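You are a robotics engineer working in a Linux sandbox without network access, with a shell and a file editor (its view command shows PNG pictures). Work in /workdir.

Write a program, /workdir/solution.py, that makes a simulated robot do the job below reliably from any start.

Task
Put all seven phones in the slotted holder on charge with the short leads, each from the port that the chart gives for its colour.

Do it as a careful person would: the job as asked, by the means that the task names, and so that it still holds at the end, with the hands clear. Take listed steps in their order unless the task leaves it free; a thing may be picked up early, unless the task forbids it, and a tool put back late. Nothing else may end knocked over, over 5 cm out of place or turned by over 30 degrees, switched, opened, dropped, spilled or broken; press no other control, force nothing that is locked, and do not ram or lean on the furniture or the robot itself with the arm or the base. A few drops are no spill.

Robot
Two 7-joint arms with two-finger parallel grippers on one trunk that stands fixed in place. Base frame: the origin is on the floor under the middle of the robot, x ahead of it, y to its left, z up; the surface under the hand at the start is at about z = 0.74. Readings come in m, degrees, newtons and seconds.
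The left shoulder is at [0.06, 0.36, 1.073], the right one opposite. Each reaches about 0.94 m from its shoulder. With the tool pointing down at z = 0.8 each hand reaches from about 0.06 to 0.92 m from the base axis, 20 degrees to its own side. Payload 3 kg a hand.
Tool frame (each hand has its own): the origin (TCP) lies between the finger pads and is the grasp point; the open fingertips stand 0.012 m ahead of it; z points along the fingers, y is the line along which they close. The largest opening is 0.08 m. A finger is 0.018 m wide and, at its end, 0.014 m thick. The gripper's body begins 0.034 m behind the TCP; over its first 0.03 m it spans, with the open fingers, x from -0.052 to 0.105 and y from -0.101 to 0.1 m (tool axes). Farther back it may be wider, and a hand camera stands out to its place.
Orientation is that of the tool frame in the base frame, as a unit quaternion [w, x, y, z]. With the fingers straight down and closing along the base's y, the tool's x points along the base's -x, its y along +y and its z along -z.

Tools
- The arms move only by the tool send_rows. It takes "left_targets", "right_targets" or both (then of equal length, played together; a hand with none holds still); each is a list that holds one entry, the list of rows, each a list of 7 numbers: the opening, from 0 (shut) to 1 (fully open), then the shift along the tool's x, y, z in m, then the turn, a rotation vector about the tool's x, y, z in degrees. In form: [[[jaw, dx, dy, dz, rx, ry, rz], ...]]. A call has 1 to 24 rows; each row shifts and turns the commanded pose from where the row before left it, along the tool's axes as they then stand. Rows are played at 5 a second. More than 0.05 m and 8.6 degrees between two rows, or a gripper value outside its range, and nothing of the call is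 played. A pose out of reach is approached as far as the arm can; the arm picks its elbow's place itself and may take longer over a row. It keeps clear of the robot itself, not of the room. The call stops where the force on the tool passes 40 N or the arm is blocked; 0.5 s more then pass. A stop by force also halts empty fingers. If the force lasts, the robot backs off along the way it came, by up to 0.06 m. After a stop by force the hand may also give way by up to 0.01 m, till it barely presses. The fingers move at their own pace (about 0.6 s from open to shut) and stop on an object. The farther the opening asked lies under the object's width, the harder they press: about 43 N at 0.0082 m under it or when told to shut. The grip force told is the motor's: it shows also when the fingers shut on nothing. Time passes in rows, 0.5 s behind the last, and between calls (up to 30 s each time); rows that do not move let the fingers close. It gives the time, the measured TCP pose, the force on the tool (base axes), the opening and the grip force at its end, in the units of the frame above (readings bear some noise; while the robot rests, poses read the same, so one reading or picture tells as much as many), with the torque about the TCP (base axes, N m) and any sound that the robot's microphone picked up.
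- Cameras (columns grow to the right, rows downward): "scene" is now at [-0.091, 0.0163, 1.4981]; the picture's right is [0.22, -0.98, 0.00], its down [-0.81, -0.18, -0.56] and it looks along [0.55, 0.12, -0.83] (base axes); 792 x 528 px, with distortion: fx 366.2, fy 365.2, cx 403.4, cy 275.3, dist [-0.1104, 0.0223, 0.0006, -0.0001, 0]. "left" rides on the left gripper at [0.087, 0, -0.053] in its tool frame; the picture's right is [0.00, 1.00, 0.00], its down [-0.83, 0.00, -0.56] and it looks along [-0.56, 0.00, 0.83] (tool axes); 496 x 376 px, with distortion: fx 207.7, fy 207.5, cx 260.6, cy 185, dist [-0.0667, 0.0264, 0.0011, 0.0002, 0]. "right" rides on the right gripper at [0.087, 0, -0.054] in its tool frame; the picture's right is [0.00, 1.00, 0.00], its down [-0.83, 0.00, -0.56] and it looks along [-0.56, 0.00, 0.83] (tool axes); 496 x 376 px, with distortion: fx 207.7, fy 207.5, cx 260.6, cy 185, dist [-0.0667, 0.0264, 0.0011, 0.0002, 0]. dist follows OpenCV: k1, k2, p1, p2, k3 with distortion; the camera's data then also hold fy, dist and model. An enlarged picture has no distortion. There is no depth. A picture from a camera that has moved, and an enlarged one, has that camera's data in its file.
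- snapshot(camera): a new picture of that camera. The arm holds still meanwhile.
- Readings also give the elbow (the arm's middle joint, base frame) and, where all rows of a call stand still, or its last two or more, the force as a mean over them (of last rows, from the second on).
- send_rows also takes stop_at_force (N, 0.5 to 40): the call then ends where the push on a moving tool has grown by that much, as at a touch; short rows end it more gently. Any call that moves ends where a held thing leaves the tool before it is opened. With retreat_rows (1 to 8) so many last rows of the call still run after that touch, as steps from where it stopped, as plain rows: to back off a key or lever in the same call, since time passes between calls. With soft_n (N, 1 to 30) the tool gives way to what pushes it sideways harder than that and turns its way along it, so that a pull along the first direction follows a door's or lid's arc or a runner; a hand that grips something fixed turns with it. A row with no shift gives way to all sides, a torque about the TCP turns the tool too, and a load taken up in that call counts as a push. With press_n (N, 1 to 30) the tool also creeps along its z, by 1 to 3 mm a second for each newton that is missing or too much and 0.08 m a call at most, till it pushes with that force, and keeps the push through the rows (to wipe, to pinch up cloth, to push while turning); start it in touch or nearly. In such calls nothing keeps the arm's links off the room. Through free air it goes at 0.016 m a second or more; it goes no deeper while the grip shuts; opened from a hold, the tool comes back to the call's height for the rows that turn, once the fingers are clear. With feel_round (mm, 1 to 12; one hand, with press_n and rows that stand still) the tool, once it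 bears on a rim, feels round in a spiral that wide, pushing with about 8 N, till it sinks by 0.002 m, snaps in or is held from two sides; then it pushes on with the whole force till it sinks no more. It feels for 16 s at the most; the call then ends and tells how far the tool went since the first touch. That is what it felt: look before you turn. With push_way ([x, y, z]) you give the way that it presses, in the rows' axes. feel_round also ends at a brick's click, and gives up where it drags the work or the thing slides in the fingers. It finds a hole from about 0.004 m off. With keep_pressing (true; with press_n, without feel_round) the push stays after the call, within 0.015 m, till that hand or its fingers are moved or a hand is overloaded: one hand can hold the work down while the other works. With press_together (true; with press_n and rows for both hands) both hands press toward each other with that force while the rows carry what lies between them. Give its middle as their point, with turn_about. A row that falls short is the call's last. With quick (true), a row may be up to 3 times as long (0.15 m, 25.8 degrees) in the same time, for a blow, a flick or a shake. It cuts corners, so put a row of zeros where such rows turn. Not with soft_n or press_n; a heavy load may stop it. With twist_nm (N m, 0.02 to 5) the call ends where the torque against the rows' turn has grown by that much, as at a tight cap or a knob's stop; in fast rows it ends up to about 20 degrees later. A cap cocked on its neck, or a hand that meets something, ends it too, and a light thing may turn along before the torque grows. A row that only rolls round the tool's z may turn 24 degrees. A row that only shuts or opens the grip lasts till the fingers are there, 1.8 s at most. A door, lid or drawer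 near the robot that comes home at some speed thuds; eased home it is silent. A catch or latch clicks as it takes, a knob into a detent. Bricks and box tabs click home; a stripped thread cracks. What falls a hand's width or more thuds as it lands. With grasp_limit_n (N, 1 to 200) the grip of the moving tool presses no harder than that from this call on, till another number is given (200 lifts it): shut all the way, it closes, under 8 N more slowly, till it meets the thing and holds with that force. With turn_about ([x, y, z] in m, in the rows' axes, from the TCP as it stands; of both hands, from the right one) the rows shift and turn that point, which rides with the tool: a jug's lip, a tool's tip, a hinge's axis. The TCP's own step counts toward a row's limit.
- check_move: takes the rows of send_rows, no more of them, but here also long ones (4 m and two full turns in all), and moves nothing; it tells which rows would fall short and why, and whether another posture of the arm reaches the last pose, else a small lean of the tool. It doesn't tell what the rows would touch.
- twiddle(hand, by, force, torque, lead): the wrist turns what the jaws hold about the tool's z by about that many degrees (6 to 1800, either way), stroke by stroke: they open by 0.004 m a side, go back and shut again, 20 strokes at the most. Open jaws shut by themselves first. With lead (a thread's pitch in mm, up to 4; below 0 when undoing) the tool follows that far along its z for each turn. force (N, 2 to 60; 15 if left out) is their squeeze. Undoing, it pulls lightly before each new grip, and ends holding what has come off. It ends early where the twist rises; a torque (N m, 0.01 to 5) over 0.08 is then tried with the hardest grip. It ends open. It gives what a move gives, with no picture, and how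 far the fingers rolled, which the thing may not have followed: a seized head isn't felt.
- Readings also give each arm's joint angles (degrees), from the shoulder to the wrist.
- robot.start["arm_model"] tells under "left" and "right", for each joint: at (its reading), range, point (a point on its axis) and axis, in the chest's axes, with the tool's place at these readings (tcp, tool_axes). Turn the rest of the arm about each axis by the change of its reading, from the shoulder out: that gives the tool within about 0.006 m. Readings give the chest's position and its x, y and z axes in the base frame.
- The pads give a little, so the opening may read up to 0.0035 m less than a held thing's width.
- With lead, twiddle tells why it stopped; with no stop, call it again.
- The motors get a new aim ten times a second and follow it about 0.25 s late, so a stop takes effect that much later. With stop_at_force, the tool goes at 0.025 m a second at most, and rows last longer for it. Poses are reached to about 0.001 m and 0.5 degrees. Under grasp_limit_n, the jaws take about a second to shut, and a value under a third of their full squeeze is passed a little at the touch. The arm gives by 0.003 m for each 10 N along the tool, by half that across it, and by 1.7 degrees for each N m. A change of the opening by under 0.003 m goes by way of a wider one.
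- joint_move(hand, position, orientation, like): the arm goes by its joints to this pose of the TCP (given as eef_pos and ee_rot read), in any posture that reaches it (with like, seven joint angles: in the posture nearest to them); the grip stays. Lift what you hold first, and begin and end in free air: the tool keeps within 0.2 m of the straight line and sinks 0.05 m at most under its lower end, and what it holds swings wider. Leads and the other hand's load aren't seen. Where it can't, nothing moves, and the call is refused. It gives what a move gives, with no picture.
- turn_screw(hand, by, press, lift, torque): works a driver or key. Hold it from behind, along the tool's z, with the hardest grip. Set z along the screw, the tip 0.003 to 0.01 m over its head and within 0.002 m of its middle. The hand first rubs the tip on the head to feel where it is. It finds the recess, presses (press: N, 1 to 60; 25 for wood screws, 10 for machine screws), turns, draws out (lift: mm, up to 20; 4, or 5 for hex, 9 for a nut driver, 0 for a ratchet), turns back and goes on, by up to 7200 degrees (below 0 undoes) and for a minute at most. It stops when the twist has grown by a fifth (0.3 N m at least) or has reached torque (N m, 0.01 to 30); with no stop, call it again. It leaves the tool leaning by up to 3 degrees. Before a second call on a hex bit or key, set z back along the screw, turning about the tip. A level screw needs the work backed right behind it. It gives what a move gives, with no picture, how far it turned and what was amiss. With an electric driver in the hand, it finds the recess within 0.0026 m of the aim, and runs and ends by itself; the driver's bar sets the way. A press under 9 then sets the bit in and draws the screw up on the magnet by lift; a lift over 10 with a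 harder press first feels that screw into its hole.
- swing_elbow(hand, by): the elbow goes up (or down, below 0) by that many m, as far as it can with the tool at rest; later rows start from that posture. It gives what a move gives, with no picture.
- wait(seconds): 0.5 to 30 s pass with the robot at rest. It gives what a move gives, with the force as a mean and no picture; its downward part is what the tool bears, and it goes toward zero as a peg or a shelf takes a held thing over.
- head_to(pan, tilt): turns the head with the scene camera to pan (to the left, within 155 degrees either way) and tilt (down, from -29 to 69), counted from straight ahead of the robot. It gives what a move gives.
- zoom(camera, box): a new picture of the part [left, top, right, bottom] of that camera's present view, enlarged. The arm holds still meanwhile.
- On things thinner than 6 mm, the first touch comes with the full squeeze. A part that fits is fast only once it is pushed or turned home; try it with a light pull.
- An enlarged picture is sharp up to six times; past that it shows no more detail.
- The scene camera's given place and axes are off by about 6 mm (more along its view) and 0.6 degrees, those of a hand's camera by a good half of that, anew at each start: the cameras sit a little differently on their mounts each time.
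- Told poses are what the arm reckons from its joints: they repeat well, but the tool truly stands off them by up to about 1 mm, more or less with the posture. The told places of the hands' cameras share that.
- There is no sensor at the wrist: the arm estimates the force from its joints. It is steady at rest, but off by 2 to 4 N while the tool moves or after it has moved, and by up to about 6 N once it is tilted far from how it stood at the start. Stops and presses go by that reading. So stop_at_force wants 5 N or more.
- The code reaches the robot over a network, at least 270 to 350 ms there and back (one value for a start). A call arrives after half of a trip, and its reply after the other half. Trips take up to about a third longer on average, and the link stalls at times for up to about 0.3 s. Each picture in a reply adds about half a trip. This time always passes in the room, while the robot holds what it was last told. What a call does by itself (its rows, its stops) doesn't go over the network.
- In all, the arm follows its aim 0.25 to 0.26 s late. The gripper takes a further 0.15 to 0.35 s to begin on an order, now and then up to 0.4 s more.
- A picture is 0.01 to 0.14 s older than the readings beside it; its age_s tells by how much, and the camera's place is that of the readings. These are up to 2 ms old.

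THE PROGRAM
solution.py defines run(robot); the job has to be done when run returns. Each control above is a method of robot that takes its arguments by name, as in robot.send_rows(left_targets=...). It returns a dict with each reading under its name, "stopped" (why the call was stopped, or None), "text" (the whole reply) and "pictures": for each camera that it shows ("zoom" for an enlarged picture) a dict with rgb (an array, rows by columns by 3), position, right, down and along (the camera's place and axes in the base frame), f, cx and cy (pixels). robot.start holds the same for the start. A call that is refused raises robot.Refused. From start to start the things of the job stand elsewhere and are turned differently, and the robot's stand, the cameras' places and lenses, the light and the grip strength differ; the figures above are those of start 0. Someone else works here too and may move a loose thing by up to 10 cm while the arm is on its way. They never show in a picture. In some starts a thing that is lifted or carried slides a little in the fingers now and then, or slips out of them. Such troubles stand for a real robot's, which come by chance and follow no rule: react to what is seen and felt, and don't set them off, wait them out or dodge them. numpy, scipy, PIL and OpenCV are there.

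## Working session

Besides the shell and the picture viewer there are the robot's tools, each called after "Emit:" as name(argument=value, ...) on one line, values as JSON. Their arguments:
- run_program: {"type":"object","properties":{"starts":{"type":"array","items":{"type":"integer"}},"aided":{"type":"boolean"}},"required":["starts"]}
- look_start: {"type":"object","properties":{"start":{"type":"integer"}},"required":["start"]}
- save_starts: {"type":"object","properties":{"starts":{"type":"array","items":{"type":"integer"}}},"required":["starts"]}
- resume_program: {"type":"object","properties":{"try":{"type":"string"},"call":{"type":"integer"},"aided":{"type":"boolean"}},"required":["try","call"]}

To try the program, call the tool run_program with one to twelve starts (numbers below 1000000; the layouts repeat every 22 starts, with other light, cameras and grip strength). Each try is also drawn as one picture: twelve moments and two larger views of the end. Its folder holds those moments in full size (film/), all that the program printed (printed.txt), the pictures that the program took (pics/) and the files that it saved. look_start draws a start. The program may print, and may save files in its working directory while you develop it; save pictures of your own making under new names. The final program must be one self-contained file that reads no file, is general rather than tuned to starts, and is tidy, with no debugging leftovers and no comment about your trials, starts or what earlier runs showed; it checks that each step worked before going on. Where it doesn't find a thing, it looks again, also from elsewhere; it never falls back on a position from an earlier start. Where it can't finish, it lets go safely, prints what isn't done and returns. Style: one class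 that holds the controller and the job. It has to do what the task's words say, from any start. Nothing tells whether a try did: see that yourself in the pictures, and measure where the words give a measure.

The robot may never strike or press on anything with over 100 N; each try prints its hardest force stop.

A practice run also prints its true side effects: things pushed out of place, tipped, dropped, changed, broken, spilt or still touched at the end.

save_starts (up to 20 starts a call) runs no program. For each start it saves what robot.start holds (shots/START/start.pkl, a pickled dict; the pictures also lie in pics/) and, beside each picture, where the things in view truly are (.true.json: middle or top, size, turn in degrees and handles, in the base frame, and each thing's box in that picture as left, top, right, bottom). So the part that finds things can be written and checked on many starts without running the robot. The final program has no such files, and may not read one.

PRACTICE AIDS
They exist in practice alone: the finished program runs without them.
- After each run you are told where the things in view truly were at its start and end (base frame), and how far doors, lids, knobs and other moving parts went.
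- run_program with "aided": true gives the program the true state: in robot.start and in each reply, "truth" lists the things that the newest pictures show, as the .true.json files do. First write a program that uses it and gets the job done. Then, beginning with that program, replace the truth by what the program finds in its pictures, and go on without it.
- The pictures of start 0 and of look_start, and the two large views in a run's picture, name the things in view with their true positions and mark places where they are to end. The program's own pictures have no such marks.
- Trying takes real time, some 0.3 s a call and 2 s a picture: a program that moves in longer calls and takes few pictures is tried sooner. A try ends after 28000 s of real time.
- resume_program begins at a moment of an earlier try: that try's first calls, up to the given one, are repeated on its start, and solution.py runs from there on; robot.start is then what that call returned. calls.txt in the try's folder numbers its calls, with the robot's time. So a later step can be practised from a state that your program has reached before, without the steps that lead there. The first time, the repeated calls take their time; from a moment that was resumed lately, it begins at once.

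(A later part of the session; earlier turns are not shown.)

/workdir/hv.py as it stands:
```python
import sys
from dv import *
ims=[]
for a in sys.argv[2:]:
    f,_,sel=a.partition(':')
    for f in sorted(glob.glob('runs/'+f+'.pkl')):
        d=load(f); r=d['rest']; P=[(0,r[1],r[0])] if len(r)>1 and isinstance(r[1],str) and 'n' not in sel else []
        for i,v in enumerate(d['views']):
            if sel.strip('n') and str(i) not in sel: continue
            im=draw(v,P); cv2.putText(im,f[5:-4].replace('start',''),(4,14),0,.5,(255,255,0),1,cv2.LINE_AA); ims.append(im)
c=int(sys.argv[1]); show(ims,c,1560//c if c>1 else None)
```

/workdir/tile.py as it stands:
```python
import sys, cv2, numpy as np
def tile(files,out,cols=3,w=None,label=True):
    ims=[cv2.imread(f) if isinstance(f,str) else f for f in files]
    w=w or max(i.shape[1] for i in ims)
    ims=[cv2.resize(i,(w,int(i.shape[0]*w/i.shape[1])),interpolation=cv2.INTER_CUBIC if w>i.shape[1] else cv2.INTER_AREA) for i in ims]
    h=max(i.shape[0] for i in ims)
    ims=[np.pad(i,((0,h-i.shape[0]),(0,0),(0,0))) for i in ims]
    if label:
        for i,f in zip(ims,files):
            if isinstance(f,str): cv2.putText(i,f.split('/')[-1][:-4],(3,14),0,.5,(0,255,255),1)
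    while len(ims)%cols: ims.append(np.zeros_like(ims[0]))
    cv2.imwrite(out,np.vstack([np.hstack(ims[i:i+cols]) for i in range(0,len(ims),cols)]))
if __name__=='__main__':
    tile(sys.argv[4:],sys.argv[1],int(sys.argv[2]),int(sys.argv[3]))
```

Emit:
run_program(starts=[0,1,2,5,12,13], aided=true)

```text
start 0: the program ran to its end; ended at 519 s after 273 calls; force stops 0; side effects: none; picture: runs/018_start0/film.png
truly, at the start (base frame, m): short lead middle [0.355, 0.024, 0.742]; wide plug middle [0.347, 0.21, 0.744], turned 91.0 degrees; slim plug middle [0.363, -0.16, 0.743], turned 94.0 degrees; short lead middle [0.384, 0.09, 0.742]; wide plug middle [0.393, 0.276, 0.744], turned 86.0 degrees; slim plug middle [0.376, -0.093, 0.743], turned 88.0 degrees; short lead middle [0.402, 0.028, 0.742]; wide plug middle [0.407, 0.214, 0.744], turned 87.0 degrees; slim plug middle [0.396, -0.156, 0.743], turned 89.0 degrees; short lead middle [0.433, 0.086, 0.742]; wide plug middle [0.433, 0.272, 0.744], turned 88.0 degrees; slim plug middle [0.433, -0.098, 0.743], turned 93.0 degrees; short lead middle [0.458, 0.042, 0.742]; wide plug middle [0.458, 0.228, 0.744], turned 88.0 degrees; slim plug middle [0.458, -0.142, 0.743], turned 93.0 degrees; short lead middle [0.483, 0.086, 0.742]
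truly, at the end (base frame, m): short lead middle [0.651, 0.192, 0.88]; wide plug middle [0.568, 0.179, 0.812], turned -90.0 degrees; slim plug middle [0.634, 0.141, 0.89], turned 90.0 degrees; short lead middle [0.619, 0.135, 0.873]; wide plug middle [0.568, 0.141, 0.812], turned -90.0 degrees; slim plug middle [0.634, 0.065, 0.89], turned 91.0 degrees; short lead middle [0.603, 0.169, 0.881]; wide plug middle [0.568, 0.103, 0.812], turned -90.0 degrees; slim plug middle [0.634, 0.179, 0.89], turned 91.0 degrees; short lead middle [0.434, 0.086, 0.742]; wide plug middle [0.433, 0.272, 0.744], turned 88.0 degrees; slim plug middle [0.433, -0.097, 0.743], turned 63.0 degrees; short lead middle [0.458, 0.042, 0.742]; wide plug middle [0.458, 0.228, 0.744], turned 88.0 degrees; slim plug middle [0.458, -0.142, 0.743], turned 93.0 degrees; short lead middle [0.483, 0.086, 0.742]
real time 1215

start 1: the program ran to its end; ended at 124 s after 79 calls; force stops 0; side effects: ch lead2 c is still touched; picture: runs/018_start1/film.png
truly, at the start (base frame, m): short lead middle [0.346, 0.062, 0.743]; wide plug middle [0.349, 0.242, 0.744], turned 116.0 degrees; slim plug middle [0.376, -0.117, 0.743], turned -14.0 degrees; short lead middle [0.382, 0.148, 0.743]; wide plug middle [0.371, 0.333, 0.744], turned 99.0 degrees; slim plug middle [0.387, -0.035, 0.743], turned 88.0 degrees; short lead middle [0.366, 0.083, 0.744]; wide plug middle [0.342, 0.256, 0.752], turned 149.0 degrees; slim plug middle [0.336, -0.096, 0.743], turned 50.0 degrees; short lead middle [0.42, 0.138, 0.742]; wide plug middle [0.409, 0.324, 0.744], turned 94.0 degrees; slim plug middle [0.431, -0.045, 0.743], turned 125.0 degrees; short lead middle [0.458, 0.092, 0.742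]; wide plug middle [0.458, 0.278, 0.744], turned 88.0 degrees; slim plug middle [0.458, -0.092, 0.743], turned 93.0 degrees; short lead middle [0.501, 0.148, 0.742]
truly, at the end (base frame, m): short lead middle [0.384, 0.053, 0.743]; wide plug middle [0.353, 0.233, 0.744], turned 109.0 degrees; slim plug middle [0.376, -0.129, 0.743], turned 108.0 degrees; short lead middle [0.387, 0.133, 0.742]; wide plug middle [0.37, 0.318, 0.744], turned 97.0 degrees; slim plug middle [0.391, -0.05, 0.743], turned 56.0 degrees; short lead middle [0.542, -0.364, 0.927]; wide plug middle [0.615, -0.389, 0.758], turned 0.0 degrees; slim plug middle [0.451, -0.35, 1.07], turned -3.0 degrees; short lead middle [0.42, 0.138, 0.742]; wide plug middle [0.409, 0.324, 0.744], turned 94.0 degrees; slim plug middle [0.431, -0.045, 0.743], turned 125.0 degrees; short lead middle [0.458, 0.092, 0.742]; wide plug middle [0.458, 0.278, 0.744], turned 88.0 degrees; slim plug middle [0.458, -0.092, 0.743], turned 93.0 degrees; short lead middle [0.501, 0.148, 0.742]
Not done: port 1
real time 219

start 2: the program ran to its end; ended at 273 s after 160 calls; force stops 0; side effects: ch lead0 a is still touched; picture: runs/018_start2/film.png
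truly, at the start (base frame, m): short lead middle [0.353, -0.129, 0.742]; wide plug middle [0.349, 0.057, 0.744], turned 89.0 degrees; slim plug middle [0.357, -0.312, 0.743], turned 92.0 degrees; short lead middle [0.367, -0.068, 0.742]; wide plug middle [0.359, 0.117, 0.744], turned 91.0 degrees; slim plug middle [0.375, -0.252, 0.743], turned 94.0 degrees; short lead middle [0.408, -0.108, 0.742]; wide plug middle [0.408, 0.078, 0.744], turned 88.0 degrees; slim plug middle [0.408, -0.292, 0.743], turned 93.0 degrees; short lead middle [0.433, -0.064, 0.742]; wide plug middle [0.433, 0.122, 0.744], turned 88.0 degrees; slim plug middle [0.433, -0.248, 0.743], turned 93.0 degrees; short lead middle [0.461, -0.123, 0.742]; wide plug middle [0.459, 0.063, 0.744], turned 89.0 degrees; slim plug middle [0.464, -0.306, 0.743], turned 92.0 degrees; short lead middle [0.48, -0.057, 0.742]
truly, at the end (base frame, m): short lead middle [0.508, 0.361, 0.925]; wide plug middle [0.45, 0.35, 1.071], turned 28.0 degrees; slim plug middle [0.471, 0.39, 0.755], turned 2.0 degrees; short lead middle [0.656, 0.033, 0.88]; wide plug middle [0.568, 0.029, 0.812], turned -90.0 degrees; slim plug middle [0.635, -0.008, 0.89], turned 91.0 degrees; short lead middle [0.408, -0.108, 0.742]; wide plug middle [0.408, 0.078, 0.744], turned 90.0 degrees; slim plug middle [0.408, -0.292, 0.743], turned 98.0 degrees; short lead middle [0.433, -0.064, 0.742]; wide plug middle [0.433, 0.122, 0.744], turned 88.0 degrees; slim plug middle [0.433, -0.248, 0.743], turned 93.0 degrees; short lead middle [0.461, -0.123, 0.742]; wide plug middle [0.459, 0.063, 0.744], turned 89.0 degrees; slim plug middle [0.464, -0.306, 0.743], turned 92.0 degrees; short lead middle [0.48, -0.057, 0.742]
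Not done: port 2
real time 609

start 5: the program ran to its end; ended at 97 s after 65 calls; force stops 0; side effects: ch lead0 a is still touched; picture: runs/018_start5/film.png
truly, at the start (base frame, m): short lead middle [0.438, -0.116, 0.742]; wide plug middle [0.436, 0.07, 0.744], turned 89.0 degrees; slim plug middle [0.44, -0.3, 0.743], turned 92.0 degrees; short lead middle [0.483, -0.014, 0.742]; wide plug middle [0.483, 0.172, 0.744], turned 88.0 degrees; slim plug middle [0.483, -0.198, 0.743], turned 93.0 degrees; short lead middle [0.508, -0.058, 0.742]; wide plug middle [0.508, 0.128, 0.744], turned 88.0 degrees; slim plug middle [0.508, -0.242, 0.743], turned 93.0 degrees; short lead middle [0.531, -0.002, 0.742]; wide plug middle [0.529, 0.184, 0.744], turned 89.0 degrees; slim plug middle [0.533, -0.186, 0.743], turned 92.0 degrees; short lead middle [0.562, -0.061, 0.742]; wide plug middle [0.556, 0.125, 0.744], turned 81.0 degrees; slim plug middle [0.568, -0.245, 0.743], turned 92.0 degrees; short lead middle [0.57, -0.005, 0.742]
truly, at the end (base frame, m): short lead middle [0.495, 0.426, 0.924]; wide plug middle [0.45, 0.45, 1.071], turned -30.0 degrees; slim plug middle [0.452, 0.385, 0.756], turned -18.0 degrees; short lead middle [0.483, -0.014, 0.742]; wide plug middle [0.483, 0.172, 0.744], turned 88.0 degrees; slim plug middle [0.483, -0.197, 0.743], turned 123.0 degrees; short lead middle [0.508, -0.058, 0.742]; wide plug middle [0.508, 0.128, 0.744], turned 88.0 degrees; slim plug middle [0.508, -0.242, 0.743], turned 93.0 degrees; short lead middle [0.531, -0.002, 0.742]; wide plug middle [0.529, 0.184, 0.744], turned 89.0 degrees; slim plug middle [0.533, -0.186, 0.743], turned 92.0 degrees; short lead middle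 [0.562, -0.061, 0.742]; wide plug middle [0.556, 0.125, 0.744], turned 81.0 degrees; slim plug middle [0.568, -0.245, 0.743], turned 92.0 degrees; short lead middle [0.57, -0.005, 0.742]
Not done: port 1
real time 179

start 12: the program ran to its end; ended at 532 s after 282 calls; force stops 0; side effects: none; picture: runs/018_start12/film.png
truly, at the start (base frame, m): short lead middle [0.507, -0.003, 0.742]; wide plug middle [0.507, 0.183, 0.744], turned 88.0 degrees; slim plug middle [0.507, -0.187, 0.743], turned 91.0 degrees; short lead middle [0.533, 0.036, 0.742]; wide plug middle [0.533, 0.222, 0.744], turned 88.0 degrees; slim plug middle [0.533, -0.148, 0.743], turned 93.0 degrees; short lead middle [0.55, -0.016, 0.742]; wide plug middle [0.552, 0.17, 0.744], turned 88.0 degrees; slim plug middle [0.549, -0.2, 0.743], turned 91.0 degrees; short lead middle [0.583, 0.036, 0.742]; wide plug middle [0.583, 0.222, 0.744], turned 88.0 degrees; slim plug middle [0.583, -0.148, 0.743], turned 93.0 degrees; short lead middle [0.6, -0.02, 0.742]; wide plug middle [0.609, 0.165, 0.744], turned 85.0 degrees; slim plug middle [0.591, -0.204, 0.743], turned 88.0 degrees; short lead middle [0.672, 0.05, 0.742]
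truly, at the end (base frame, m): short lead middle [0.799, 0.137, 0.882]; wide plug middle [0.718, 0.13, 0.812], turned -90.0 degrees; slim plug middle [0.784, 0.091, 0.89], turned 90.0 degrees; short lead middle [0.777, 0.087, 0.882]; wide plug middle [0.717, 0.092, 0.813], turned -90.0 degrees; slim plug middle [0.782, 0.016, 0.891], turned 90.0 degrees; short lead middle [0.746, 0.109, 0.869]; wide plug middle [0.718, 0.053, 0.812], turned -90.0 degrees; slim plug middle [0.784, 0.129, 0.89], turned 91.0 degrees; short lead middle [0.583, 0.036, 0.742]; wide plug middle [0.583, 0.222, 0.744], turned 88.0 degrees; slim plug middle [0.583, -0.148, 0.743], turned 93.0 degrees; short lead middle [0.6, -0.02, 0.742]; wide plug middle [0.609, 0.165, 0.744], turned 85.0 degrees; slim plug middle [0.591, -0.204, 0.743], turned 88.0 degrees; short lead middle [0.672, 0.05, 0.742]
real time 1347

start 13: the program ran to its end; ended at 102 s after 65 calls; force stops 0; side effects: ch lead0 c is still touched; picture: runs/018_start13/film.png
truly, at the start (base frame, m): short lead middle [0.486, 0.063, 0.742]; wide plug middle [0.486, 0.248, 0.744], turned 88.0 degrees; slim plug middle [0.486, -0.121, 0.743], turned 91.0 degrees; short lead middle [0.52, 0.074, 0.742]; wide plug middle [0.519, 0.26, 0.744], turned 89.0 degrees; slim plug middle [0.521, -0.11, 0.743], turned 91.0 degrees; short lead middle [0.556, 0.031, 0.742]; wide plug middle [0.558, 0.217, 0.744], turned 88.0 degrees; slim plug middle [0.554, -0.153, 0.743], turned 91.0 degrees; short lead middle [0.582, 0.1, 0.742]; wide plug middle [0.578, 0.285, 0.744], turned 90.0 degrees; slim plug middle [0.586, -0.084, 0.743], turned 92.0 degrees; short lead middle [0.606, 0.036, 0.742]; wide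 plug middle [0.598, 0.222, 0.744], turned 91.0 degrees; slim plug middle [0.615, -0.147, 0.743], turned 94.0 degrees; short lead middle [0.633, 0.086, 0.742]
truly, at the end (base frame, m): short lead middle [0.529, -0.302, 0.932]; wide plug middle [0.579, -0.225, 0.772], turned 33.0 degrees; slim plug middle [0.452, -0.35, 1.07], turned -125.0 degrees; short lead middle [0.521, 0.074, 0.742]; wide plug middle [0.519, 0.26, 0.744], turned 92.0 degrees; slim plug middle [0.521, -0.11, 0.743], turned 94.0 degrees; short lead middle [0.556, 0.031, 0.742]; wide plug middle [0.558, 0.217, 0.744], turned 88.0 degrees; slim plug middle [0.554, -0.153, 0.743], turned 91.0 degrees; short lead middle [0.582, 0.1, 0.742]; wide plug middle [0.578, 0.285, 0.744], turned 90.0 degrees; slim plug middle [0.586, -0.084, 0.743], turned 92.0 degrees; short lead middle [0.606, 0.036, 0.742]; wide plug middle [0.598, 0.222, 0.744], turned 91.0 degrees; slim plug middle [0.615, -0.147, 0.743], turned 94.0 degrees; short lead middle [0.633, 0.086, 0.742]
Not done: port 1
real time 166
```

```bash
cd /workdir && for s in 1 5 13; do echo == $s; cat runs/018_start$s/log.txt | cut -c1-220; done; echo == 2; cut -c1-200 runs/018_start2/log.txt | tail -40
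```

```text
== 1
   55 #30 [567.5 114.9 802.3] yaw 0.02
   55 #30 step 1 [] {}
   55 #33 choose 1.36 {'lw': 1.42, 'ls': 1.78, 'rw': 1.78, 'rs': 1.42}
   55 #33 pick right slim [-234 -221 3.7] head -95 pitch 0 roll 0
   74 #38   fit 0.98 top 0.98 [-233 -222 3.2] head -94 pitch 1 roll 1 crowd 0.00
   79 #41   gripped 0.0108 [-0.2  0.2  0. ] None
   81 #42 step 1 [] {'r': ('slim', False)}
   87 #46 TROUBLE a move was refused: it found no way there; nothing moved
   93 #51 step 1 [] {'r': ('slim', False)}
   97 #55 TROUBLE a move was refused: it found no way there; nothing moved
  103 #60 step 1 [] {'r': ('slim', False)}
  107 #64 TROUBLE a move was refused: it found no way there; nothing moved
  113 #69 step 1 [] {'r': ('slim', False)}
  117 #73 TROUBLE a move was refused: it found no way there; nothing moved
== 5
   49 #28 [668.  -34.1 802. ] yaw -0.07
   49 #28 step 1 [] {}
   49 #31 choose 1.34 {'lw': 1.4, 'ls': 1.65, 'rw': 1.65, 'rs': 1.4}
   49 #31 pick left wide [-232 115 4.1] head 89 pitch -2 roll 1
   68 #36   fit 0.98 top 0.98 [-231 114 3.9] head 91 pitch 1 roll -0 crowd 0.00
   74 #39   gripped 0.0151 [0.3 0.  0.4] None
   75 #40 step 1 [] {'l': ('wide', False)}
   79 #42 TROUBLE a move was refused: it found no way there; nothing moved
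   82 #46 step 1 [] {'l': ('wide', False)}
   84 #48 TROUBLE a move was refused: it found no way there; nothing moved
   87 #52 step 1 [] {'l': ('wide', False)}
   88 #54 TROUBLE a move was refused: it found no way there; nothing moved
   91 #58 step 1 [] {'l': ('wide', False)}
   92 #60 TROUBLE a move was refused: it found no way there; nothing moved
== 13
   52 #28 [717.6  64.7 802.3] yaw 0.11
   52 #28 step 1 [] {}
   52 #31 choose 1.33 {'lw': 1.4, 'ls': 1.65, 'rw': 1.65, 'rs': 1.4}
   52 #31 pick right slim [-233 -196 3.9] head -92 pitch 2 roll 0
   70 #36   fit 0.93 top 0.97 [-233 -197 3.8] head -90 pitch 0 roll -3 crowd 0.00
   76 #39   gripped 0.0109 [-0.2 -0.2  0.4] None
   78 #40 step 1 [] {'r': ('slim', False)}
   81 #42 TROUBLE a move was refused: it found no way there; nothing moved
   85 #46 step 1 [] {'r': ('slim', False)}
   86 #48 TROUBLE a move was refused: it found no way there; nothing moved
   90 #52 step 1 [] {'r': ('slim', False)}
   91 #54 TROUBLE a move was refused: it found no way there; nothing moved
   95 #58 step 1 [] {'r': ('slim', False)}
   96 #60 TROUBLE a move was refused: it found no way there; nothing moved
== 2
   76 #41   gripped 0.0146 [-0.3  0.5  0.3] None
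   77 #42 step 1 [] {'l': ('wide', False)}
   90 #50   hang right slim 0.78 [89. 68. 86.] [-8.7 -4.8  3.2] tilt [ 2. -2.] twist 3
   90 #50     truth [ 1.8 -0.8  0.1] yaw -180.0 tilt 2
   95 #54   hang right slim 0.78 [88. 69. 87.] [-8.7 -4.8  3.2] tilt [ 2. -2.] twist 3
   95 #54     truth [ 1.8 -0.8  0.1] yaw -180.0 tilt 2
  104 #57   taken 0.0054 kink -2
  104 #57 step 1 [] {'l': ('wide', False), 'r': ('slim', True)}
  115 #64   hang left wide 0.75 [75. 87. 68.] [ 6.6  2.9 -0.3] tilt [ 6. -6.] twist -20
  115 #64     truth [ 2.4 -0.5 -0.4] yaw 164.0 tilt 9
  121 #68   hang left wide 0.73 [70. 89. 67.] [ 6.6  2.9 -0.2] tilt [ 6. -6.] twist -19
  121 #68     truth [ 2.4 -0.5 -0.6] yaw 164.0 tilt 9
  129 #71   taken 0.0071 kink 4
  129 #71 step 1 [] {'r': ('slim', True), 'l': ('wide', True)}
  135 #73   bring right 0.77 stages 4
  142 #78   inspect right slim 0.40 [ 4.4  0.  -0. ] tilt 29
  142 #78     truth [2.2 0.1 0.3] yaw 90.0 tilt 1
  144 #81     truth [ 1.9 -1.   0.4] yaw 90.0 tilt 1
  148 #82   touch right slim [0.2 0.5 4.6] False
  151 #83   felt [-0.9  0.1 -0.7] True  it sank and bears again, or is held fro
  163 #90 step 1 ['slim'] {'l': ('wide', True)}
  170 #92   bring left 0.94 stages 4
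  178 #97   inspect left wide 0.59 [-2.3  0.   0.9] tilt 0
  178 #97     truth [ 1.1  0.4 -1.3] yaw -90.0 tilt 1
  180 #100     truth [ 3.4  0.7 -1.9] yaw -90.0 tilt 1
  183 #101   touch left wide [ 0.4 -0.4 10.1] False
  188 #102   felt [-2.2 -0.8  0.6] True it sank and bears again, or is held from
  200 #109 step 2 [] {}
  205 #114 choose 1.72 {'lw': 1.74, 'ls': 1.98, 'rw': 1.98, 'rs': 1.74}
  205 #114 pick left wide [-219 152 3.5] head 90 pitch -2 roll -0
  221 #119   fit 0.99 top 0.99 [-219 153 3.7] head 91 pitch 2 roll -0 crowd 0.00
  226 #122   gripped 0.015 [-0.   0.1  0.1] None
  228 #123 step 2 [] {'l': ('wide', False)}
  234 #127 TROUBLE a move was refused: it found no way there; nothing moved
  240 #132 step 2 [] {'l': ('wide', False)}
  245 #136 TROUBLE a move was refused: it found no way there; nothing moved
  251 #141 step 2 [] {'l': ('wide', False)}
  256 #145 TROUBLE a move was refused: it found no way there; nothing moved
  261 #150 step 2 [] {'l': ('wide', False)}
  266 #154 TROUBLE a move was refused: it found no way there; nothing moved
```

```bash
cd /workdir && grep -n -B5 -m2 REFUSED runs/018_start5/moves.txt | cut -c1-250; echo; grep -B5 -m1 REFUSED runs/018_start1/moves.txt | cut -c1-250;echo; grep -B5 -m1 REFUSED runs/018_start2/moves.txt | cut -c1-250; echo; sed -n 38,50p runs/018_start5/calls.txt | cut -c1-400; for s in 0 12; do echo == $s; cut -c1-170 runs/018_start$s/log.txt | grep -v step; done
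```

```text
22-37 70.5 send_ l n4 p[0.438, 0.069, 0.763] q[22, 27, 12, 139, -20, 16, -37] F[-1.2, 0.0, 0.9] w0.0234  (1 16) 
23-38 72.0 send_ l n3 p[0.437, 0.069, 0.754] q[24, 28, 10, 138, -19, 15, -38] F[-1.8, 0.3, 0.0] w0.0234  (1 15) 
24-39 73.5 send_ l n1 p[0.438, 0.07, 0.754] q[24, 28, 10, 138, -19, 15, -38] F[-1.5, 0.1, 0.3] w0.0151  
25-40 75.2 send_ l n4 p[0.437, 0.07, 0.873] q[17, 9, 20, 142, -6, 30, -48] F[-0.5, 0.0, -0.1] w0.0151  (5 18) 
26-41 79.1 send_ l n12 p[0.476, 0.021, 1.15] q[16, -5, 22, 112, 2, 72, 38] F[0.8, 0.3, 0.1] w0.0151  (8 34) 
27:42 joint_move REFUSED it found no way there; nothing moved
28-46 82.3 send_ r n1 p[0.45, -0.45, 1.08] q[-1, -27, -11, 144, -6, 62, -8] F[-1.2, -1.5, 1.1] w0.0364  
29-47 84.1 send_ l n1 p[0.476, 0.02, 1.152] q[16, -5, 22, 112, 2, 73, 38] F[0.3, 0.7, -0.1] w0.0151  
30:48 joint_move REFUSED it found no way there; nothing moved

41 79.0 send_ r n1 p[0.335, -0.097, 0.754] q[32, 21, 6, 155, -27, 4, -22] F[0.5, -0.2, 0.3] w0.0108  
42 80.8 send_ r n4 p[0.334, -0.097, 0.873] q[16, -5, 29, 160, 6, 25, -47] F[1.0, -0.7, 1.7] w0.0108  (12 9) 
43 83.8 send_ r n11 p[0.375, 0.004, 1.152] q[7, -18, 38, 122, 12, 73, 40] F[0.5, -0.6, -0.8] w0.0108  (9 30) 
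44 85.5 joint l n0 p[0.444, 0.408, 1.03] q[-7, -27, -3, 153, 9, 51, -45] F[0.1, 0.4, 0.6] w0.0050  
45 87.2 joint l n0 p[0.439, 0.266, 0.98] q[-4, -23, 15, 158, 34, 41, -75] F[0.7, 1.7, 0.7] w0.0050  
46 joint_move REFUSED it found no way there; nothing moved

122 226.1 send_ l n1 p[0.348, 0.057, 0.754] q[32, 24, 9, 149, -25, 9, -24] F[-0.1, -0.2, 0.1] w0.0150  
123 227.7 send_ l n4 p[0.348, 0.057, 0.873] q[19, 1, 28, 153, -1, 27, -42] F[-1.4, -1.1, -0.9] w0.0150  (7 13) 
124 231.1 send_ l n12 p[0.375, 0.005, 1.151] q[11, -19, 33, 123, 11, 73, 40] F[-0.1, -0.7, -2.6] w0.0150  (8 31) 
125 232.8 joint r n0 p[0.444, -0.405, 1.03] q[-7, -27, -3, 153, 9, 51, -44] F[2.1, 0.4, 0.0] w0.0163  
126 234.5 joint r n0 p[0.438, -0.261, 0.98] q[-4, -23, 15, 158, 34, 41, -74] F[1.5, 0.8, 1.2] w0.0163  
127 joint_move REFUSED it found no way there; nothing moved

38 72.0 s send_rows
39 73.5 s send_rows
40 75.2 s send_rows
41 79.1 s send_rows
42 79.8 s zoom
43 80.3 s zoom
44 80.7 s zoom
45 82.3 s send_rows
46 84.1 s send_rows
47 84.8 s zoom
48 85.2 s zoom
49 85.7 s zoom
50 87.2 s send_rows
== 0
   55 #31 [568.1  65.2 802.6] yaw -0.08
   55 #34 choose 1.40 {'lw': 1.45, 'ls': 1.88, 'rw': 1.88, 'rs': 1.45}
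   55 #34 pick left wide [-223 154 4.5] head 94 pitch 1 roll 1
   76 #40   fit 0.98 top 0.98 [-222 154 3.9] head 93 pitch 2 roll -0 crowd 0.00
   82 #43   gripped 0.015 [-0.   0.4  0. ] None
   96 #50   hang right slim 0.41 [80. 23. 20.] [  0.2 -19.3 -15.4] tilt [ 5. -6.] twist 4
   96 #50     truth [-27.3  -1.5  19.4] yaw -178.0 tilt 6
  101 #54   hang right slim 0.84 [82. 88. 84.] [-12.2  -5.    1.2] tilt [-0. -2.] twist 6
  101 #54     truth [1.1 0.2 0.8] yaw -180.0 tilt 2
  107 #58   hang right slim 0.85 [82. 89. 84.] [-12.2  -4.9   1.2] tilt [-0. -2.] twist 6
  107 #58     truth [1.  0.2 0.9] yaw -180.0 tilt 2
  115 #61   taken 0.0053 kink -2
  127 #68   hang left wide 0.73 [71. 82. 73.] [4.7 1.8 2.8] tilt [ 7. -7.] twist -16
  127 #68     truth [ 1.3  0.5 -0.8] yaw 166.0 tilt 10
  132 #72   hang left wide 0.74 [72. 82. 74.] [4.7 1.8 2.8] tilt [ 7. -7.] twist -16
  132 #72     truth [ 1.3  0.5 -0.8] yaw 166.0 tilt 10
  141 #75   taken 0.007 kink 4
  147 #77   bring right 0.75 stages 1
  149 #79   inspect right slim 0.50 [1.9 0.  1.9] tilt 1
  149 #79     truth [1.8 0.1 0.9] yaw 90.0 tilt 1
  152 #82     truth [ 0.2  0.5 -1.2] yaw 90.0 tilt 0
  155 #83   touch right slim [-0.1  0.9  0.2] True
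  170 #89   bring left 0.77 stages 2
  175 #92   inspect left wide 0.62 [-0.9  0.  -0.3] tilt 1
  175 #92     truth [-0.2 -0.5 -1.2] yaw -91.0 tilt 1
  177 #95     truth [ 0.8 -0.8 -0.8] yaw -91.0 tilt 0
  180 #96   touch left wide [-0.6  0.2  6.9] False
  185 #97   felt [-1.6  0.3 -0.2] True it sank and bears again, or is held from
  192 #101   like off [ 6.  1. -6. -0. -2.  0.  2.]
  202 #107 choose 1.58 {'lw': 1.53, 'ls': 1.93, 'rw': 1.93, 'rs': 1.53}
  202 #107 pick left wide [-176 220 3.8] head 87 pitch -1 roll 0
  223 #114   fit 0.94 top 0.98 [-175 221 3.5] head 88 pitch 1 roll 0 crowd 0.00
  228 #117   gripped 0.0148 [0.2 0.1 0.5] None
  240 #124   hang right slim 0.75 [81. 62. 85.] [ -8.8 -10.7   2.5] tilt [ 1. -3.] twist 6
  240 #124     truth [ 0.7  0.  -0.5] yaw -179.0 tilt 3
  246 #128   hang right slim 0.75 [82. 63. 85.] [ -8.8 -10.8   2.5] tilt [ 1. -2.] twist 5
  246 #128     truth [ 0.7  0.  -0.5] yaw -179.0 tilt 3
  254 #131   taken 0.0053 kink -2
  266 #138   hang left wide 0.71 [67. 84. 68.] [ 8.7  3.2 -1.3] tilt [ 6. -5.] twist -21
  266 #138     truth [ 0.3  0.  -0.6] yaw 162.0 tilt 8
  272 #142   hang left wide 0.70 [66. 81. 67.] [ 8.6  3.2 -1.2] tilt [ 7. -5.] twist -21
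  272 #142     truth [ 0.4  0.  -0.8] yaw 162.0 tilt 8
  272 #142   shift holder (0.010200064538986071, 20.84702982727783) -0.001
  282 #147   hang left wide 0.67 [62. 83. 65.] [ 1.5  1.  -1.2] tilt [ 8. -1.] twist 4
  282 #147     truth [ 1.4  0.3 -1.8] yaw -177.0 tilt 8
  287 #151   hang left wide 0.56 [52. 58. 61.] [ 1.8  1.  -0.5] tilt [ 3. -1.] twist -19
  287 #151     truth [ 1.2  0.3 -2.4] yaw -177.0 tilt 8
  293 #155   hang left wide 0.63 [61. 84. 64.] [ 1.2  0.9 -0.7] tilt [ 6. -2.] twist 3
  293 #155     truth [ 1.8  0.3 -2.2] yaw -177.0 tilt 8
  298 #159   hang left wide 0.61 [62. 81. 63.] [ 1.   1.  -1.1] tilt [ 6. -2.] twist 4
  298 #159     truth [ 1.9  0.3 -1.8] yaw -177.0 tilt 8
  307 #162   taken 0.007 kink 2
  313 #164   bring right 0.78 stages 4
  320 #169   inspect right slim 0.53 [3.9 0.  0.1] tilt 1
  320 #169     truth [ 3.8  1.1 -0.7] yaw 91.0 tilt 1
  322 #172     truth [-0.2  0.6 -0.3] yaw 90.0 tilt 0
  326 #173   touch right slim [ 0.3  0.2 -0.1] True
  345 #182   bring left 0.81 stages 2
  350 #185   inspect left wide 0.58 [-1.5 -0.  -0.4] tilt 1
  350 #185     truth [-1.   0.2 -2.3] yaw -90.0 tilt 0
  352 #188     truth [ 0.4 -0.8 -1.6] yaw -90.0 tilt 0
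  355 #189   touch left wide [0.2 0.2 9.1] False
  359 #190   felt [-1.   0.4 -0.1] True it sank and bears again, or is held from
  376 #200 choose 1.92 {'lw': 1.86, 'ls': 1.71, 'rw': 1.71, 'rs': 1.86}
  376 #200 pick right slim [-173 -231 3.8] head -93 pitch 1 roll 0
  391 #205   fit 0.96 top 0.98 [-173 -232 3.2] head -92 pitch 1 roll 1 crowd 0.00
  396 #208   gripped 0.0106 [0.8 0.2 0. ] None
  410 #217   hang left wide 0.67 [69. 66. 72.] [-3.3 -0.2  0.1] tilt [ 1. -1.] twist -5
  410 #217     truth [ 1.3  0.5 -1.1] yaw 176.0 tilt 2
  416 #221   hang left wide 0.69 [77. 65. 69.] [-3.3 -0.2  0.2] tilt [ 1. -1.] twist -2
  416 #221     truth [ 1.3  0.4 -1.1] yaw 176.0 tilt 2
  424 #224   taken 0.007 kink 1
  436 #231   hang right slim 0.77 [66. 83. 83.] [-0.8 -0.9  7. ] tilt [10.  6.] twist -1
  436 #231     truth [0.7 0.1 0. ] yaw -176.0 tilt 11
  442 #235   hang right slim 0.77 [65. 83. 82.] [-0.8 -0.9  7. ] tilt [10.  6.] twist -2
  442 #235     truth [ 0.6  0.1 -0. ] yaw -176.0 tilt 11
  450 #238   taken 0.0055 kink 6
  456 #240   bring right 0.69 1
  458 #242   inspect right slim 0.60 [ 0.3  0.  -2.5] tilt -2
  458 #242     truth [-0.4  0.4 -1.1] yaw 91.0 tilt 1
  461 #245     truth [-0.5  0.2  1.7] yaw 91.0 tilt 3
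  464 #246   touch right slim [0.4 0.8 3.5] False
  468 #247   felt [-0.3 -0.1 -2.2] True  it sank and bears again, or is held fro
  483 #253   bring left 0.89 stages 4
  491 #258   inspect left wide 0.53 [-1.7 -0.  -1.1] tilt 1
  491 #258     truth [-1.3 -0.4 -2.5] yaw -90.0 tilt 1
  493 #261     truth [ 0.7  0.2 -0.9] yaw -91.0 tilt 0
  496 #262   touch left wide [-0.7  0.2  6.7] False
  500 #263   felt [-1.6  0.2 -0.4] True it sank and bears again, or is held from
== 12
   51 #28 [718.   16.1 802.1] yaw 0.22
   51 #31 choose 1.38 {'lw': 1.4, 'ls': 1.65, 'rw': 1.65, 'rs': 1.4}
   51 #31 pick right slim [-212 -212 3.3] head -88 pitch -2 roll 1
   67 #36   fit 0.96 top 0.97 [-214 -212 4.1] head -90 pitch 1 roll -1 crowd 0.00
   72 #39   gripped 0.0112 [ 0.1  0.1 -0. ] None
   84 #46   hang left wide 0.34 [22. 33. 49.] [ 0.8 41.7 44.3] tilt [-10.  14.] twist 1
   84 #46     truth [ -3.   -5.  -43.8] yaw 175.0 tilt 5
   90 #50   hang left wide 0.41 [11. 86. 25.] [-24.8  16.4  13.9] tilt [-4.  2.] twist -5
   90 #50     truth [ 28.6 -56.7 -13.4] yaw -178.0 tilt 9
   95 #54   hang left wide 0.61 [56. 77. 53.] [ 3.7 -6.8 -1.4] tilt [ 3. -2.] twist 16
   95 #54     truth [ 1.1 -0.5 -0.1] yaw 179.0 tilt 3
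  101 #58   hang left wide 0.61 [57. 75. 52.] [ 3.9 -6.8 -1.6] tilt [ 2. -2.] twist 18
  101 #58     truth [ 0.9 -0.5  0.1] yaw 179.0 tilt 3
  109 #61   taken 0.0071 kink 3
  121 #68   hang right slim 0.71 [66. 89. 64.] [-9.2  2.6  9.1] tilt [15.  3.] twist 15
  121 #68     truth [ 1.2 -1.   0.3] yaw 166.0 tilt 15
  126 #72   hang right slim 0.71 [64. 92. 65.] [-9.2  2.6  9.2] tilt [15.  3.] twist 15
  126 #72     truth [ 1.2 -0.9  0.2] yaw 166.0 tilt 15
  134 #75   taken 0.0054 kink 7
  142 #79   inspect right slim 0.39 [ 1.7  0.  -1.3] tilt -1
  142 #79     truth [ 0.5 -0.5 -0.2] yaw 90.0 tilt 1
  144 #82     truth [ 0.5 -0.6 -0.3] yaw 90.0 tilt 1
  148 #83   touch right slim [0.1 0.7 4.1] False
  151 #84   felt [-0.9  0.8  0.3] True  it sank and bears again, or is held fro
  165 #90   bring left 0.70 stages 5
  174 #96   inspect left wide 0.55 [-3.9 -0.   1.1] tilt -0
  174 #96     truth [-1.9  0.2 -1.1] yaw -90.0 tilt 0
  176 #99     truth [ 1.7  0.5 -2.2] yaw -90.0 tilt 0
  179 #100   touch left wide [-1.  -0.6  5.8] False
  186 #101   felt [-2.3  0.   0.4] True it sank and bears again, or is held from
  204 #114 choose 1.43 {'lw': 1.4, 'ls': 1.65, 'rw': 1.65, 'rs': 1.4}
  204 #114 pick left wide [-186 217 3.5] head 88 pitch -1 roll -0
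  218 #119   fit 0.94 top 0.98 [-185 218 4.3] head 90 pitch 1 roll -4 crowd 0.00
  223 #122   gripped 0.015 [0.  0.2 0.4] None
  235 #129   hang right slim 0.74 [72. 81. 74.] [-7.3 -6.4  0.7] tilt [ 3. -1.] twist 12
  235 #129     truth [ 0.3 -0.9  0.8] yaw 180.0 tilt 2
  240 #133   hang right slim 0.74 [67. 80. 79.] [-7.3 -6.4  1.3] tilt [ 3. -2.] twist 14
  240 #133     truth [ 0.4 -0.9  0.1] yaw 180.0 tilt 2
  250 #136   taken 0.0054 kink -1
  262 #143   hang left wide 0.70 [71. 87. 57.] [8.9 1.8 0.1] tilt [ 6. -5.] twist -21
  262 #143     truth [ 0.9 -1.2 -0.6] yaw 161.0 tilt 8
  267 #147   hang left wide 0.70 [72. 88. 57.] [ 8.9  2.  -0.1] tilt [ 6. -5.] twist -21
  267 #147     truth [ 0.9 -1.3 -0.5] yaw 161.0 tilt 8
  267 #147   shift holder (0.009539400707104228, 21.334329639721545) -0.003
  276 #152   hang left wide 0.62 [63. 83. 42.] [ 1.8 -0.4  0.3] tilt [ 5. -2.] twist -4
  276 #152     truth [ 2.  -0.9 -2.8] yaw -178.0 tilt 9
  282 #156   hang left wide 0.63 [69. 86. 38.] [ 1.8 -0.6  0.3] tilt [ 7. -2.] twist 3
  282 #156     truth [ 2.  -0.7 -2.8] yaw -178.0 tilt 9
  290 #159   taken 0.0071 kink 2
  298 #163   inspect right slim 0.33 [ 2.  -0.  -4.4] tilt -10
  298 #163     truth [1.9 0.1 0.5] yaw 90.0 tilt 0
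  300 #166     truth [ 2.  -0.2 -0.7] yaw 90.0 tilt 0
  303 #167   touch right slim [0.5 0.5 6.7] False
  320 #168   felt [-6.6 -0.1 -1.5] True  it sank and bears again, or is held fro
  335 #175   bring left 0.70 stages 4
  342 #180   inspect left wide 0.52 [-2.2 -0.  -1.1] tilt 2
  342 #180     truth [ 0.4  0.1 -3.4] yaw -91.0 tilt 1
  344 #183     truth [ 2.5 -0.3 -1.5] yaw -90.0 tilt 1
  348 #184   touch left wide [-0.   0.   9.7] False
  357 #185   felt [-4.4  0.1  0.1] True it sank and bears again, or is held from
  374 #197 choose 1.71 {'lw': 1.65, 'ls': 1.4, 'rw': 1.4, 'rs': 1.65}
  374 #197 pick right slim [-170 -224 3.2] head -88 pitch -2 roll 1
  388 #202   fit 0.94 top 0.54 [-172 -225 4.6] head -91 pitch 2 roll -0 crowd 0.00
  393 #205   gripped 0.0109 [0.3 0.1 0.4] None
  405 #212   hang left wide 0.29 [45. 30. 12.] [ 34.2 -33.6  31. ] tilt [-15.  16.] twist -32
  405 #212     truth [-81.4  64.3 -25.6] yaw 175.0 tilt 9
  411 #216   hang left wide 0.40 [17. 94.  9.] [-43.1 -15.7  33.5] tilt [ 4. -3.] twist 1
  411 #216     truth [ 86.9   3.4 -35. ] yaw -180.0 tilt 9
  416 #220   hang left wide 0.45 [ 1. 87. 50.] [-7.  25.5 -2. ] tilt [0. 4.] twist 5
  416 #220     truth [ 1.8 -5.8  0.4] yaw 177.0 tilt 3
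  422 #224   hang left wide 0.67 [70. 90. 45.] [ 2.2  5.5 -0.4] tilt [ 1. -0.] twist -5
  422 #224     truth [ 1.6  0.1 -2.2] yaw 178.0 tilt 1
  427 #228   hang left wide 0.68 [63. 88. 55.] [ 2.6  5.6 -1.8] tilt [2. 0.] twist 7
  427 #228     truth [ 1.2  0.1 -0.8] yaw 178.0 tilt 1
  435 #231   taken 0.0071 kink -0
  447 #238   hang right slim 0.83 [73. 92. 91.] [-14.7   3.5   7.5] tilt [17. -2.] twist 20
  447 #238     truth [ 0.7 -0.8  0.9] yaw 158.0 tilt 17
  453 #242   hang right slim 0.83 [75. 92. 91.] [-14.7   3.5   7.6] tilt [17. -2.] twist 20
  453 #242     truth [ 0.7 -0.8  0.9] yaw 158.0 tilt 17
  461 #245   taken 0.0058 kink 4
  470 #249   inspect right slim 0.49 [ 2.9  0.  -6.3] tilt 3
  470 #249     truth [ 0.8 -0.4 -0.3] yaw 90.0 tilt 1
  473 #252     truth [ 0.9 -0.4  0.2] yaw 90.0 tilt 1
  476 #253   touch right slim [0.  0.6 3.2] False
  480 #254   felt [-0.5  0.8 -0. ] True  it sank and bears again, or is held fro
  494 #260   bring left 0.74 stages 5
  502 #266   inspect left wide 0.54 [-1.7 -0.   1.1] tilt 0
  502 #266     truth [ 0.2  0.2 -1. ] yaw -90.0 tilt 0
  504 #269     truth [ 2.2 -0.2 -2.8] yaw -90.0 tilt 1
  508 #270   touch left wide [-0.2 -0.3  9.8] False
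  512 #271   felt [-2.7 -0.5  0.8] True it sank and bears again, or is held from
```

```bash
cd /workdir && awk '$1>=43 && $1<=47' runs/018_start0/moves.txt | cut -c1-150; awk '$1>=208 && $1<=214' runs/018_start0/moves.txt | cut -c1-150; echo; awk '$1>=40 && $1<=44' runs/018_start12/moves.txt | cut -c1-150;  awk '$1>=123 && $1<=127' runs/018_start12/moves.txt | cut -c1-150; echo; awk '$1>=40 && $1<=50' runs/018_start13/moves.txt | cut -c1-150; echo; awk '$1>=42 && $1<=47' runs/018_start2/moves.txt | cut -c1-150; grep -h "no way" runs/*/moves.txt | wc -l; grep -l "no way" runs/*/moves.txt
```

```text
43 81.9 send_ l n1 p[0.347, 0.209, 0.754] q[-67, 63, 66, 157, -100, 56, 0] F[-0.9, -3.4, 2.8] w0.0150  
44 85.3 send_ l n4 p[0.348, 0.209, 0.874] q[-98, 26, 113, 167, -47, 33, -28] F[0.7, -2.0, 0.5] w0.0150  (8 57) 
45 88.7 send_ l n12 p[0.49, 0.049, 1.152] q[-54, 36, 106, 111, -35, 82, -118] F[-0.8, -2.2, 0.0] w0.0150  (8 39) 
46 92.1 joint r n0 p[0.433, -0.07, 0.931] q[24, -2, 12, 148, 49, 28, -96] F[0.8, -0.2, -1.3] w0.0049  
47 96.0 wait  
208 396.2 send_ r n1 p[0.396, -0.156, 0.754] q[21, 22, 5, 153, -22, 6, -40] F[0.6, -0.6, 0.2] w0.0106  
209 397.9 send_ r n4 p[0.395, -0.156, 0.874] q[9, -3, 23, 158, 3, 26, -59] F[0.8, 0.7, -0.2] w0.0106  (8 10) 
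210 401.1 send_ r n12 p[0.491, -0.01, 1.153] q[19, -1, 20, 108, 0, 73, -141] F[-0.8, 0.8, -1.9] w0.0106  (8 30) 
211 402.8 joint l n0 p[0.444, 0.403, 1.03] q[-7, -27, -2, 154, 9, 51, -44] F[0.3, -2.3, 1.8] w0.0160  
212 404.6 joint l n0 p[0.438, 0.256, 0.98] q[-3, -23, 15, 158, 34, 41, -74] F[0.0, -1.3, 0.7] w0.0160  
213 406.6 joint l n0 p[0.433, 0.11, 0.931] q[0, -6, 31, 151, 52, 31, -103] F[-2.1, -0.1, 0.5] w0.0160  
214 410.4 wait  

40 74.1 send_ r n4 p[0.505, -0.187, 0.874] q[4, 9, 17, 142, -5, 30, -65] F[1.3, 1.0, 0.4] w0.0112  (5 18) 
41 77.3 send_ r n12 p[0.641, -0.026, 1.15] q[8, 23, 28, 78, -11, 82, -144] F[-0.3, 0.4, 1.4] w0.0112  (9 34) 
42 80.5 joint l n0 p[0.582, 0.094, 0.931] q[12, 15, 12, 125, 36, 36, -95] F[-1.6, -0.3, 0.0] w0.0031  
43 84.3 wait  
123 224.6 send_ l n4 p[0.532, 0.222, 0.874] q[0, 11, 16, 139, -6, 31, -69] F[-1.5, 0.2, -0.4] w0.0150  (5 19) 
124 227.8 send_ l n12 p[0.641, 0.035, 1.15] q[6, 22, 30, 80, -11, 81, -144] F[-1.0, -1.4, -1.0] w0.0150  (8 35) 
125 231.1 joint r n0 p[0.584, -0.086, 0.931] q[12, 16, 12, 124, 35, 36, -94] F[0.2, -0.4, 1.9] w0.0156  
126 234.9 wait  

40 77.8 send_ r n4 p[0.485, -0.123, 0.874] q[9, 10, 20, 140, -7, 30, -56] F[0.1, -0.2, -1.3] w0.0109  (5 19) 
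41 81.2 send_ r n12 p[0.524, -0.01, 1.151] q[16, 4, 22, 102, -2, 74, 38] F[1.0, 1.3, 0.7] w0.0109  (8 34) 
42 joint_move REFUSED it found no way there; nothing moved
46 85.0 send_ l n1 p[0.45, 0.55, 1.08] q[-6, -21, -18, 139, -8, 62, -20] F[-0.9, -3.5, -1.9] w0.0360  
47 86.2 send_ r n1 p[0.524, -0.012, 1.151] q[16, 4, 22, 103, -1, 74, 38] F[0.6, 0.0, 0.6] w0.0109  
48 joint_move REFUSED it found no way there; nothing moved

42 77.3 send_ l n4 p[0.358, 0.117, 0.874] q[14, -5, 26, 159, 5, 25, -52] F[-0.4, 0.2, -1.6] w0.0146  (10 9) 
43 80.6 send_ l n12 p[0.49, 0.005, 1.152] q[21, -1, 18, 108, 0, 73, -141] F[-2.2, 0.3, -0.8] w0.0146  (8 30) 
44 82.3 joint r n0 p[0.444, -0.405, 1.031] q[-7, -27, -3, 154, 10, 51, -45] F[1.2, -0.4, 0.1] w0.0048  
45 84.1 joint r n0 p[0.438, -0.26, 0.98] q[-3, -23, 15, 158, 34, 41, -74] F[1.7, 0.1, 1.9] w0.0048  
46 85.8 joint r n0 p[0.432, -0.115, 0.931] q[1, -7, 30, 151, 52, 32, -103] F[0.8, 1.4, 1.4] w0.0048  
47 89.8 wait  
17
runs/014_start3/moves.txt
runs/018_start1/moves.txt
runs/018_start13/moves.txt
runs/018_start2/moves.txt
runs/018_start5/moves.txt
```

```bash
cd /workdir && cat dv.py; cat t28.py; ls runs/018_start5 runs/018_start5/film | head -50
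```

```text
import json,glob,cv2,numpy as np,pickle
from main import *
np.set_printoptions(precision=4,suppress=True,linewidth=200)
class R: start=pickle.load(open('/workdir/shots/0/start.pkl','rb'))
def loadview(png,camera='scene'):
    j=json.load(open(png[:-4]+'.json')); P=camera_pose(j)
    return dict(camera=camera,told=P,pose=P,rgb=cv2.imread(png)[:,:,::-1].copy(),f=j['f'],centre=np.array([j['cx'],j['cy']]))
from tile import tile
def show(ims,cols=3,w=None,out='viz/a.png'):
    o=[]
    for i in ims:
        if isinstance(i,dict): i=i['rgb']
        if i.dtype!=np.uint8: i=np.clip(i,0,255).astype(np.uint8)
        o.append(np.ascontiguousarray(i[:,:,::-1] if i.ndim==3 else np.dstack([i]*3)))
    tile(o,out,cols,w)
def draw(view,plugs,mag=1):
    im=cv2.resize(view['rgb'],None,fx=mag,fy=mag,interpolation=cv2.INTER_CUBIC)
    for share,kind,plug in plugs:
        col=(255,0,0) if kind=='wide' else (0,200,0)
        for part in plug_parts(kind)[:3]:
            px=hull_of(view,carry(plug,part))[1]
            cv2.polylines(im,[np.round(((px+.5)*mag-.5)*16).astype(np.int32)],True,col,1,cv2.LINE_AA,4)
        u=project(view,carry(plug,[0,0,.012]))*mag
        roll=np.degrees(np.arctan2(plug[2,0],plug[2,1]))%180
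        cv2.putText(im,'%.2f r%d'%(share,roll),(int(u[0]),int(u[1])),0,.45,(255,255,0),1,cv2.LINE_AA)
    return im
def load(f):
    d=pickle.load(open(f,'rb'))
    for v in d['views']:
        if v['rgb'].ndim<3: v['rgb']=cv2.imdecode(v['rgb'],1)[:,:,::-1].copy()
    return d
def ctl(d):
    c=Charging(R); c.station=d['station']; c.sockets=d['sockets']; c.state=d['state']; c.correction=d['corr']; c.mount=d['mount']; return c
# dry run of the choreography with a kinematic stand-in
from dv import *
import main,time,sys
LOG=[]
main.log=lambda *a:LOG.append(' '.join(map(str,a))); main.keep=lambda *a:0
class K(Charging):
    def joints(s,h): return s.J[h]
    def tool(s,h): return s.aim[h]
    def move_joints(s,h,g,j): s.J[h]=j; s.aim[h]=g
    def travel(s,paths,**o):
        for h,p in paths.items():
            st=s.strain(h,s.J[h],list(p)); 
            if st>.7: LOG.append('%s:%s%.2f'%(s.tag,h[0],st))
            here=s.aim[h]
            for g in p:
                n=steps_between(here,g,.04,8)
                for k in range(n): s.J[h]=s.solve(h,between(here,g,(k+1)/n),s.J[h],8)[0]
                here=g
            s.aim[h]=here
        return True
    def stages(s,h,g,j,p):
        o=Charging.stages(s,h,g,j,p)
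        if p>.031 and (not o or len(o)>2): LOG.append('j:%s%s'%(s.tag,len(o)))
        return o
    def grip(s,h,o): pass
    def holding(s,h): return True
    def wide_look(s): return 0
K.aim={}
def make(xy):
    c=K.__new__(K); b=Charging(R); c.__dict__.update(b.__dict__); c.J={h:b.joints(h) for h in HANDS}
    c.station=pose([*xy,0.802]); c.sockets=c.ports()+SOCKET_ROW; c.targets=c.sockets[[1,3,0,5,2,6,4]]; return c
K.inspect=lambda s,h:0
def press(s,h,a,seated): s.go(h,seated); return True
K.press_in=press
K.measure_hanging=lambda s,h,k:pose(s.spot(h)-Z*.01,turn(Z,-90*SIDE[h]+(24*SIDE[h] if s.held[OTHER[h]]['ready'] else 0))@axes_of(-Z,-Y))
K.width=lambda s,h:.007
for xy in ((0.568,0.115),(0.568,0.065),(0.568,-0.085),(0.618,-0.035),(0.718,0.065),(0.718,-0.085)):
    c=make(xy); c.tag=''; print(xy)
    for n,port in enumerate(range(7)):
        LOG.clear(); c.held={}
        for h in HANDS: c.rest(h)
        sh={(h,k):c.share_cost(port,h,k) for h in HANDS for k in PLUGS}; opts=[]
        for (h,k),s in sh.items():
            sd=1 if k=='wide' else -1; plug=c.mat()@lying(k,np.array([-.22+.03*n,.19*sd,0]),90*sd); path=c.pick_path(h,plug,k)
            for hold in c.hold_poses(h,inverse(path[1])@plug): opts.append((s+max(.4,c.posture_for(h,path+[hold])[0]),h,k,plug,path+[hold]))
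        cost,h,k,plug,path=min(opts,key=lambda o:o[0])
        try:
            c.tag='pick'; c.jump(h,*path); c.go(h,*path[1:3]); c.held[h]={'kind':k,'plug':inverse(path[1])@plug,'ready':False}
            for c.tag in 'hang','over','slim','wide': c.advance(port)
        except RuntimeError as e: LOG.append('ERR %s %s'%(c.tag,e))
        print('  ',port+1,h[0],k,'%.2f/%.2f'%(cost,sh[h,k]),*[l.strip().replace('bring ','b').replace('stages ','S') for l in LOG if not l.startswith(('step','  taken'))],sep=' ')
runs/018_start5:
calls.txt
film
film.png
k001_survey.pkl
k002_pick.pkl
k003_trouble.pkl
k004_trouble.pkl
k005_trouble.pkl
k006_trouble.pkl
k007_end.pkl
log.txt
moves.txt
pics
printed.txt
solution.py

runs/018_start5/film:
00_0s.png
01_8s.png
02_20s.png
03_27s.png
04_34s.png
05_46s.png
06_55s.png
07_70s.png
08_79s.png
09_84s.png
10_96s.png
11_97s.png
```

```bash
cd /workdir && python3 hv.py 4 '018_start0/k*inspect' '018_start12/k*inspect' && echo ok
```

```text
ok
```

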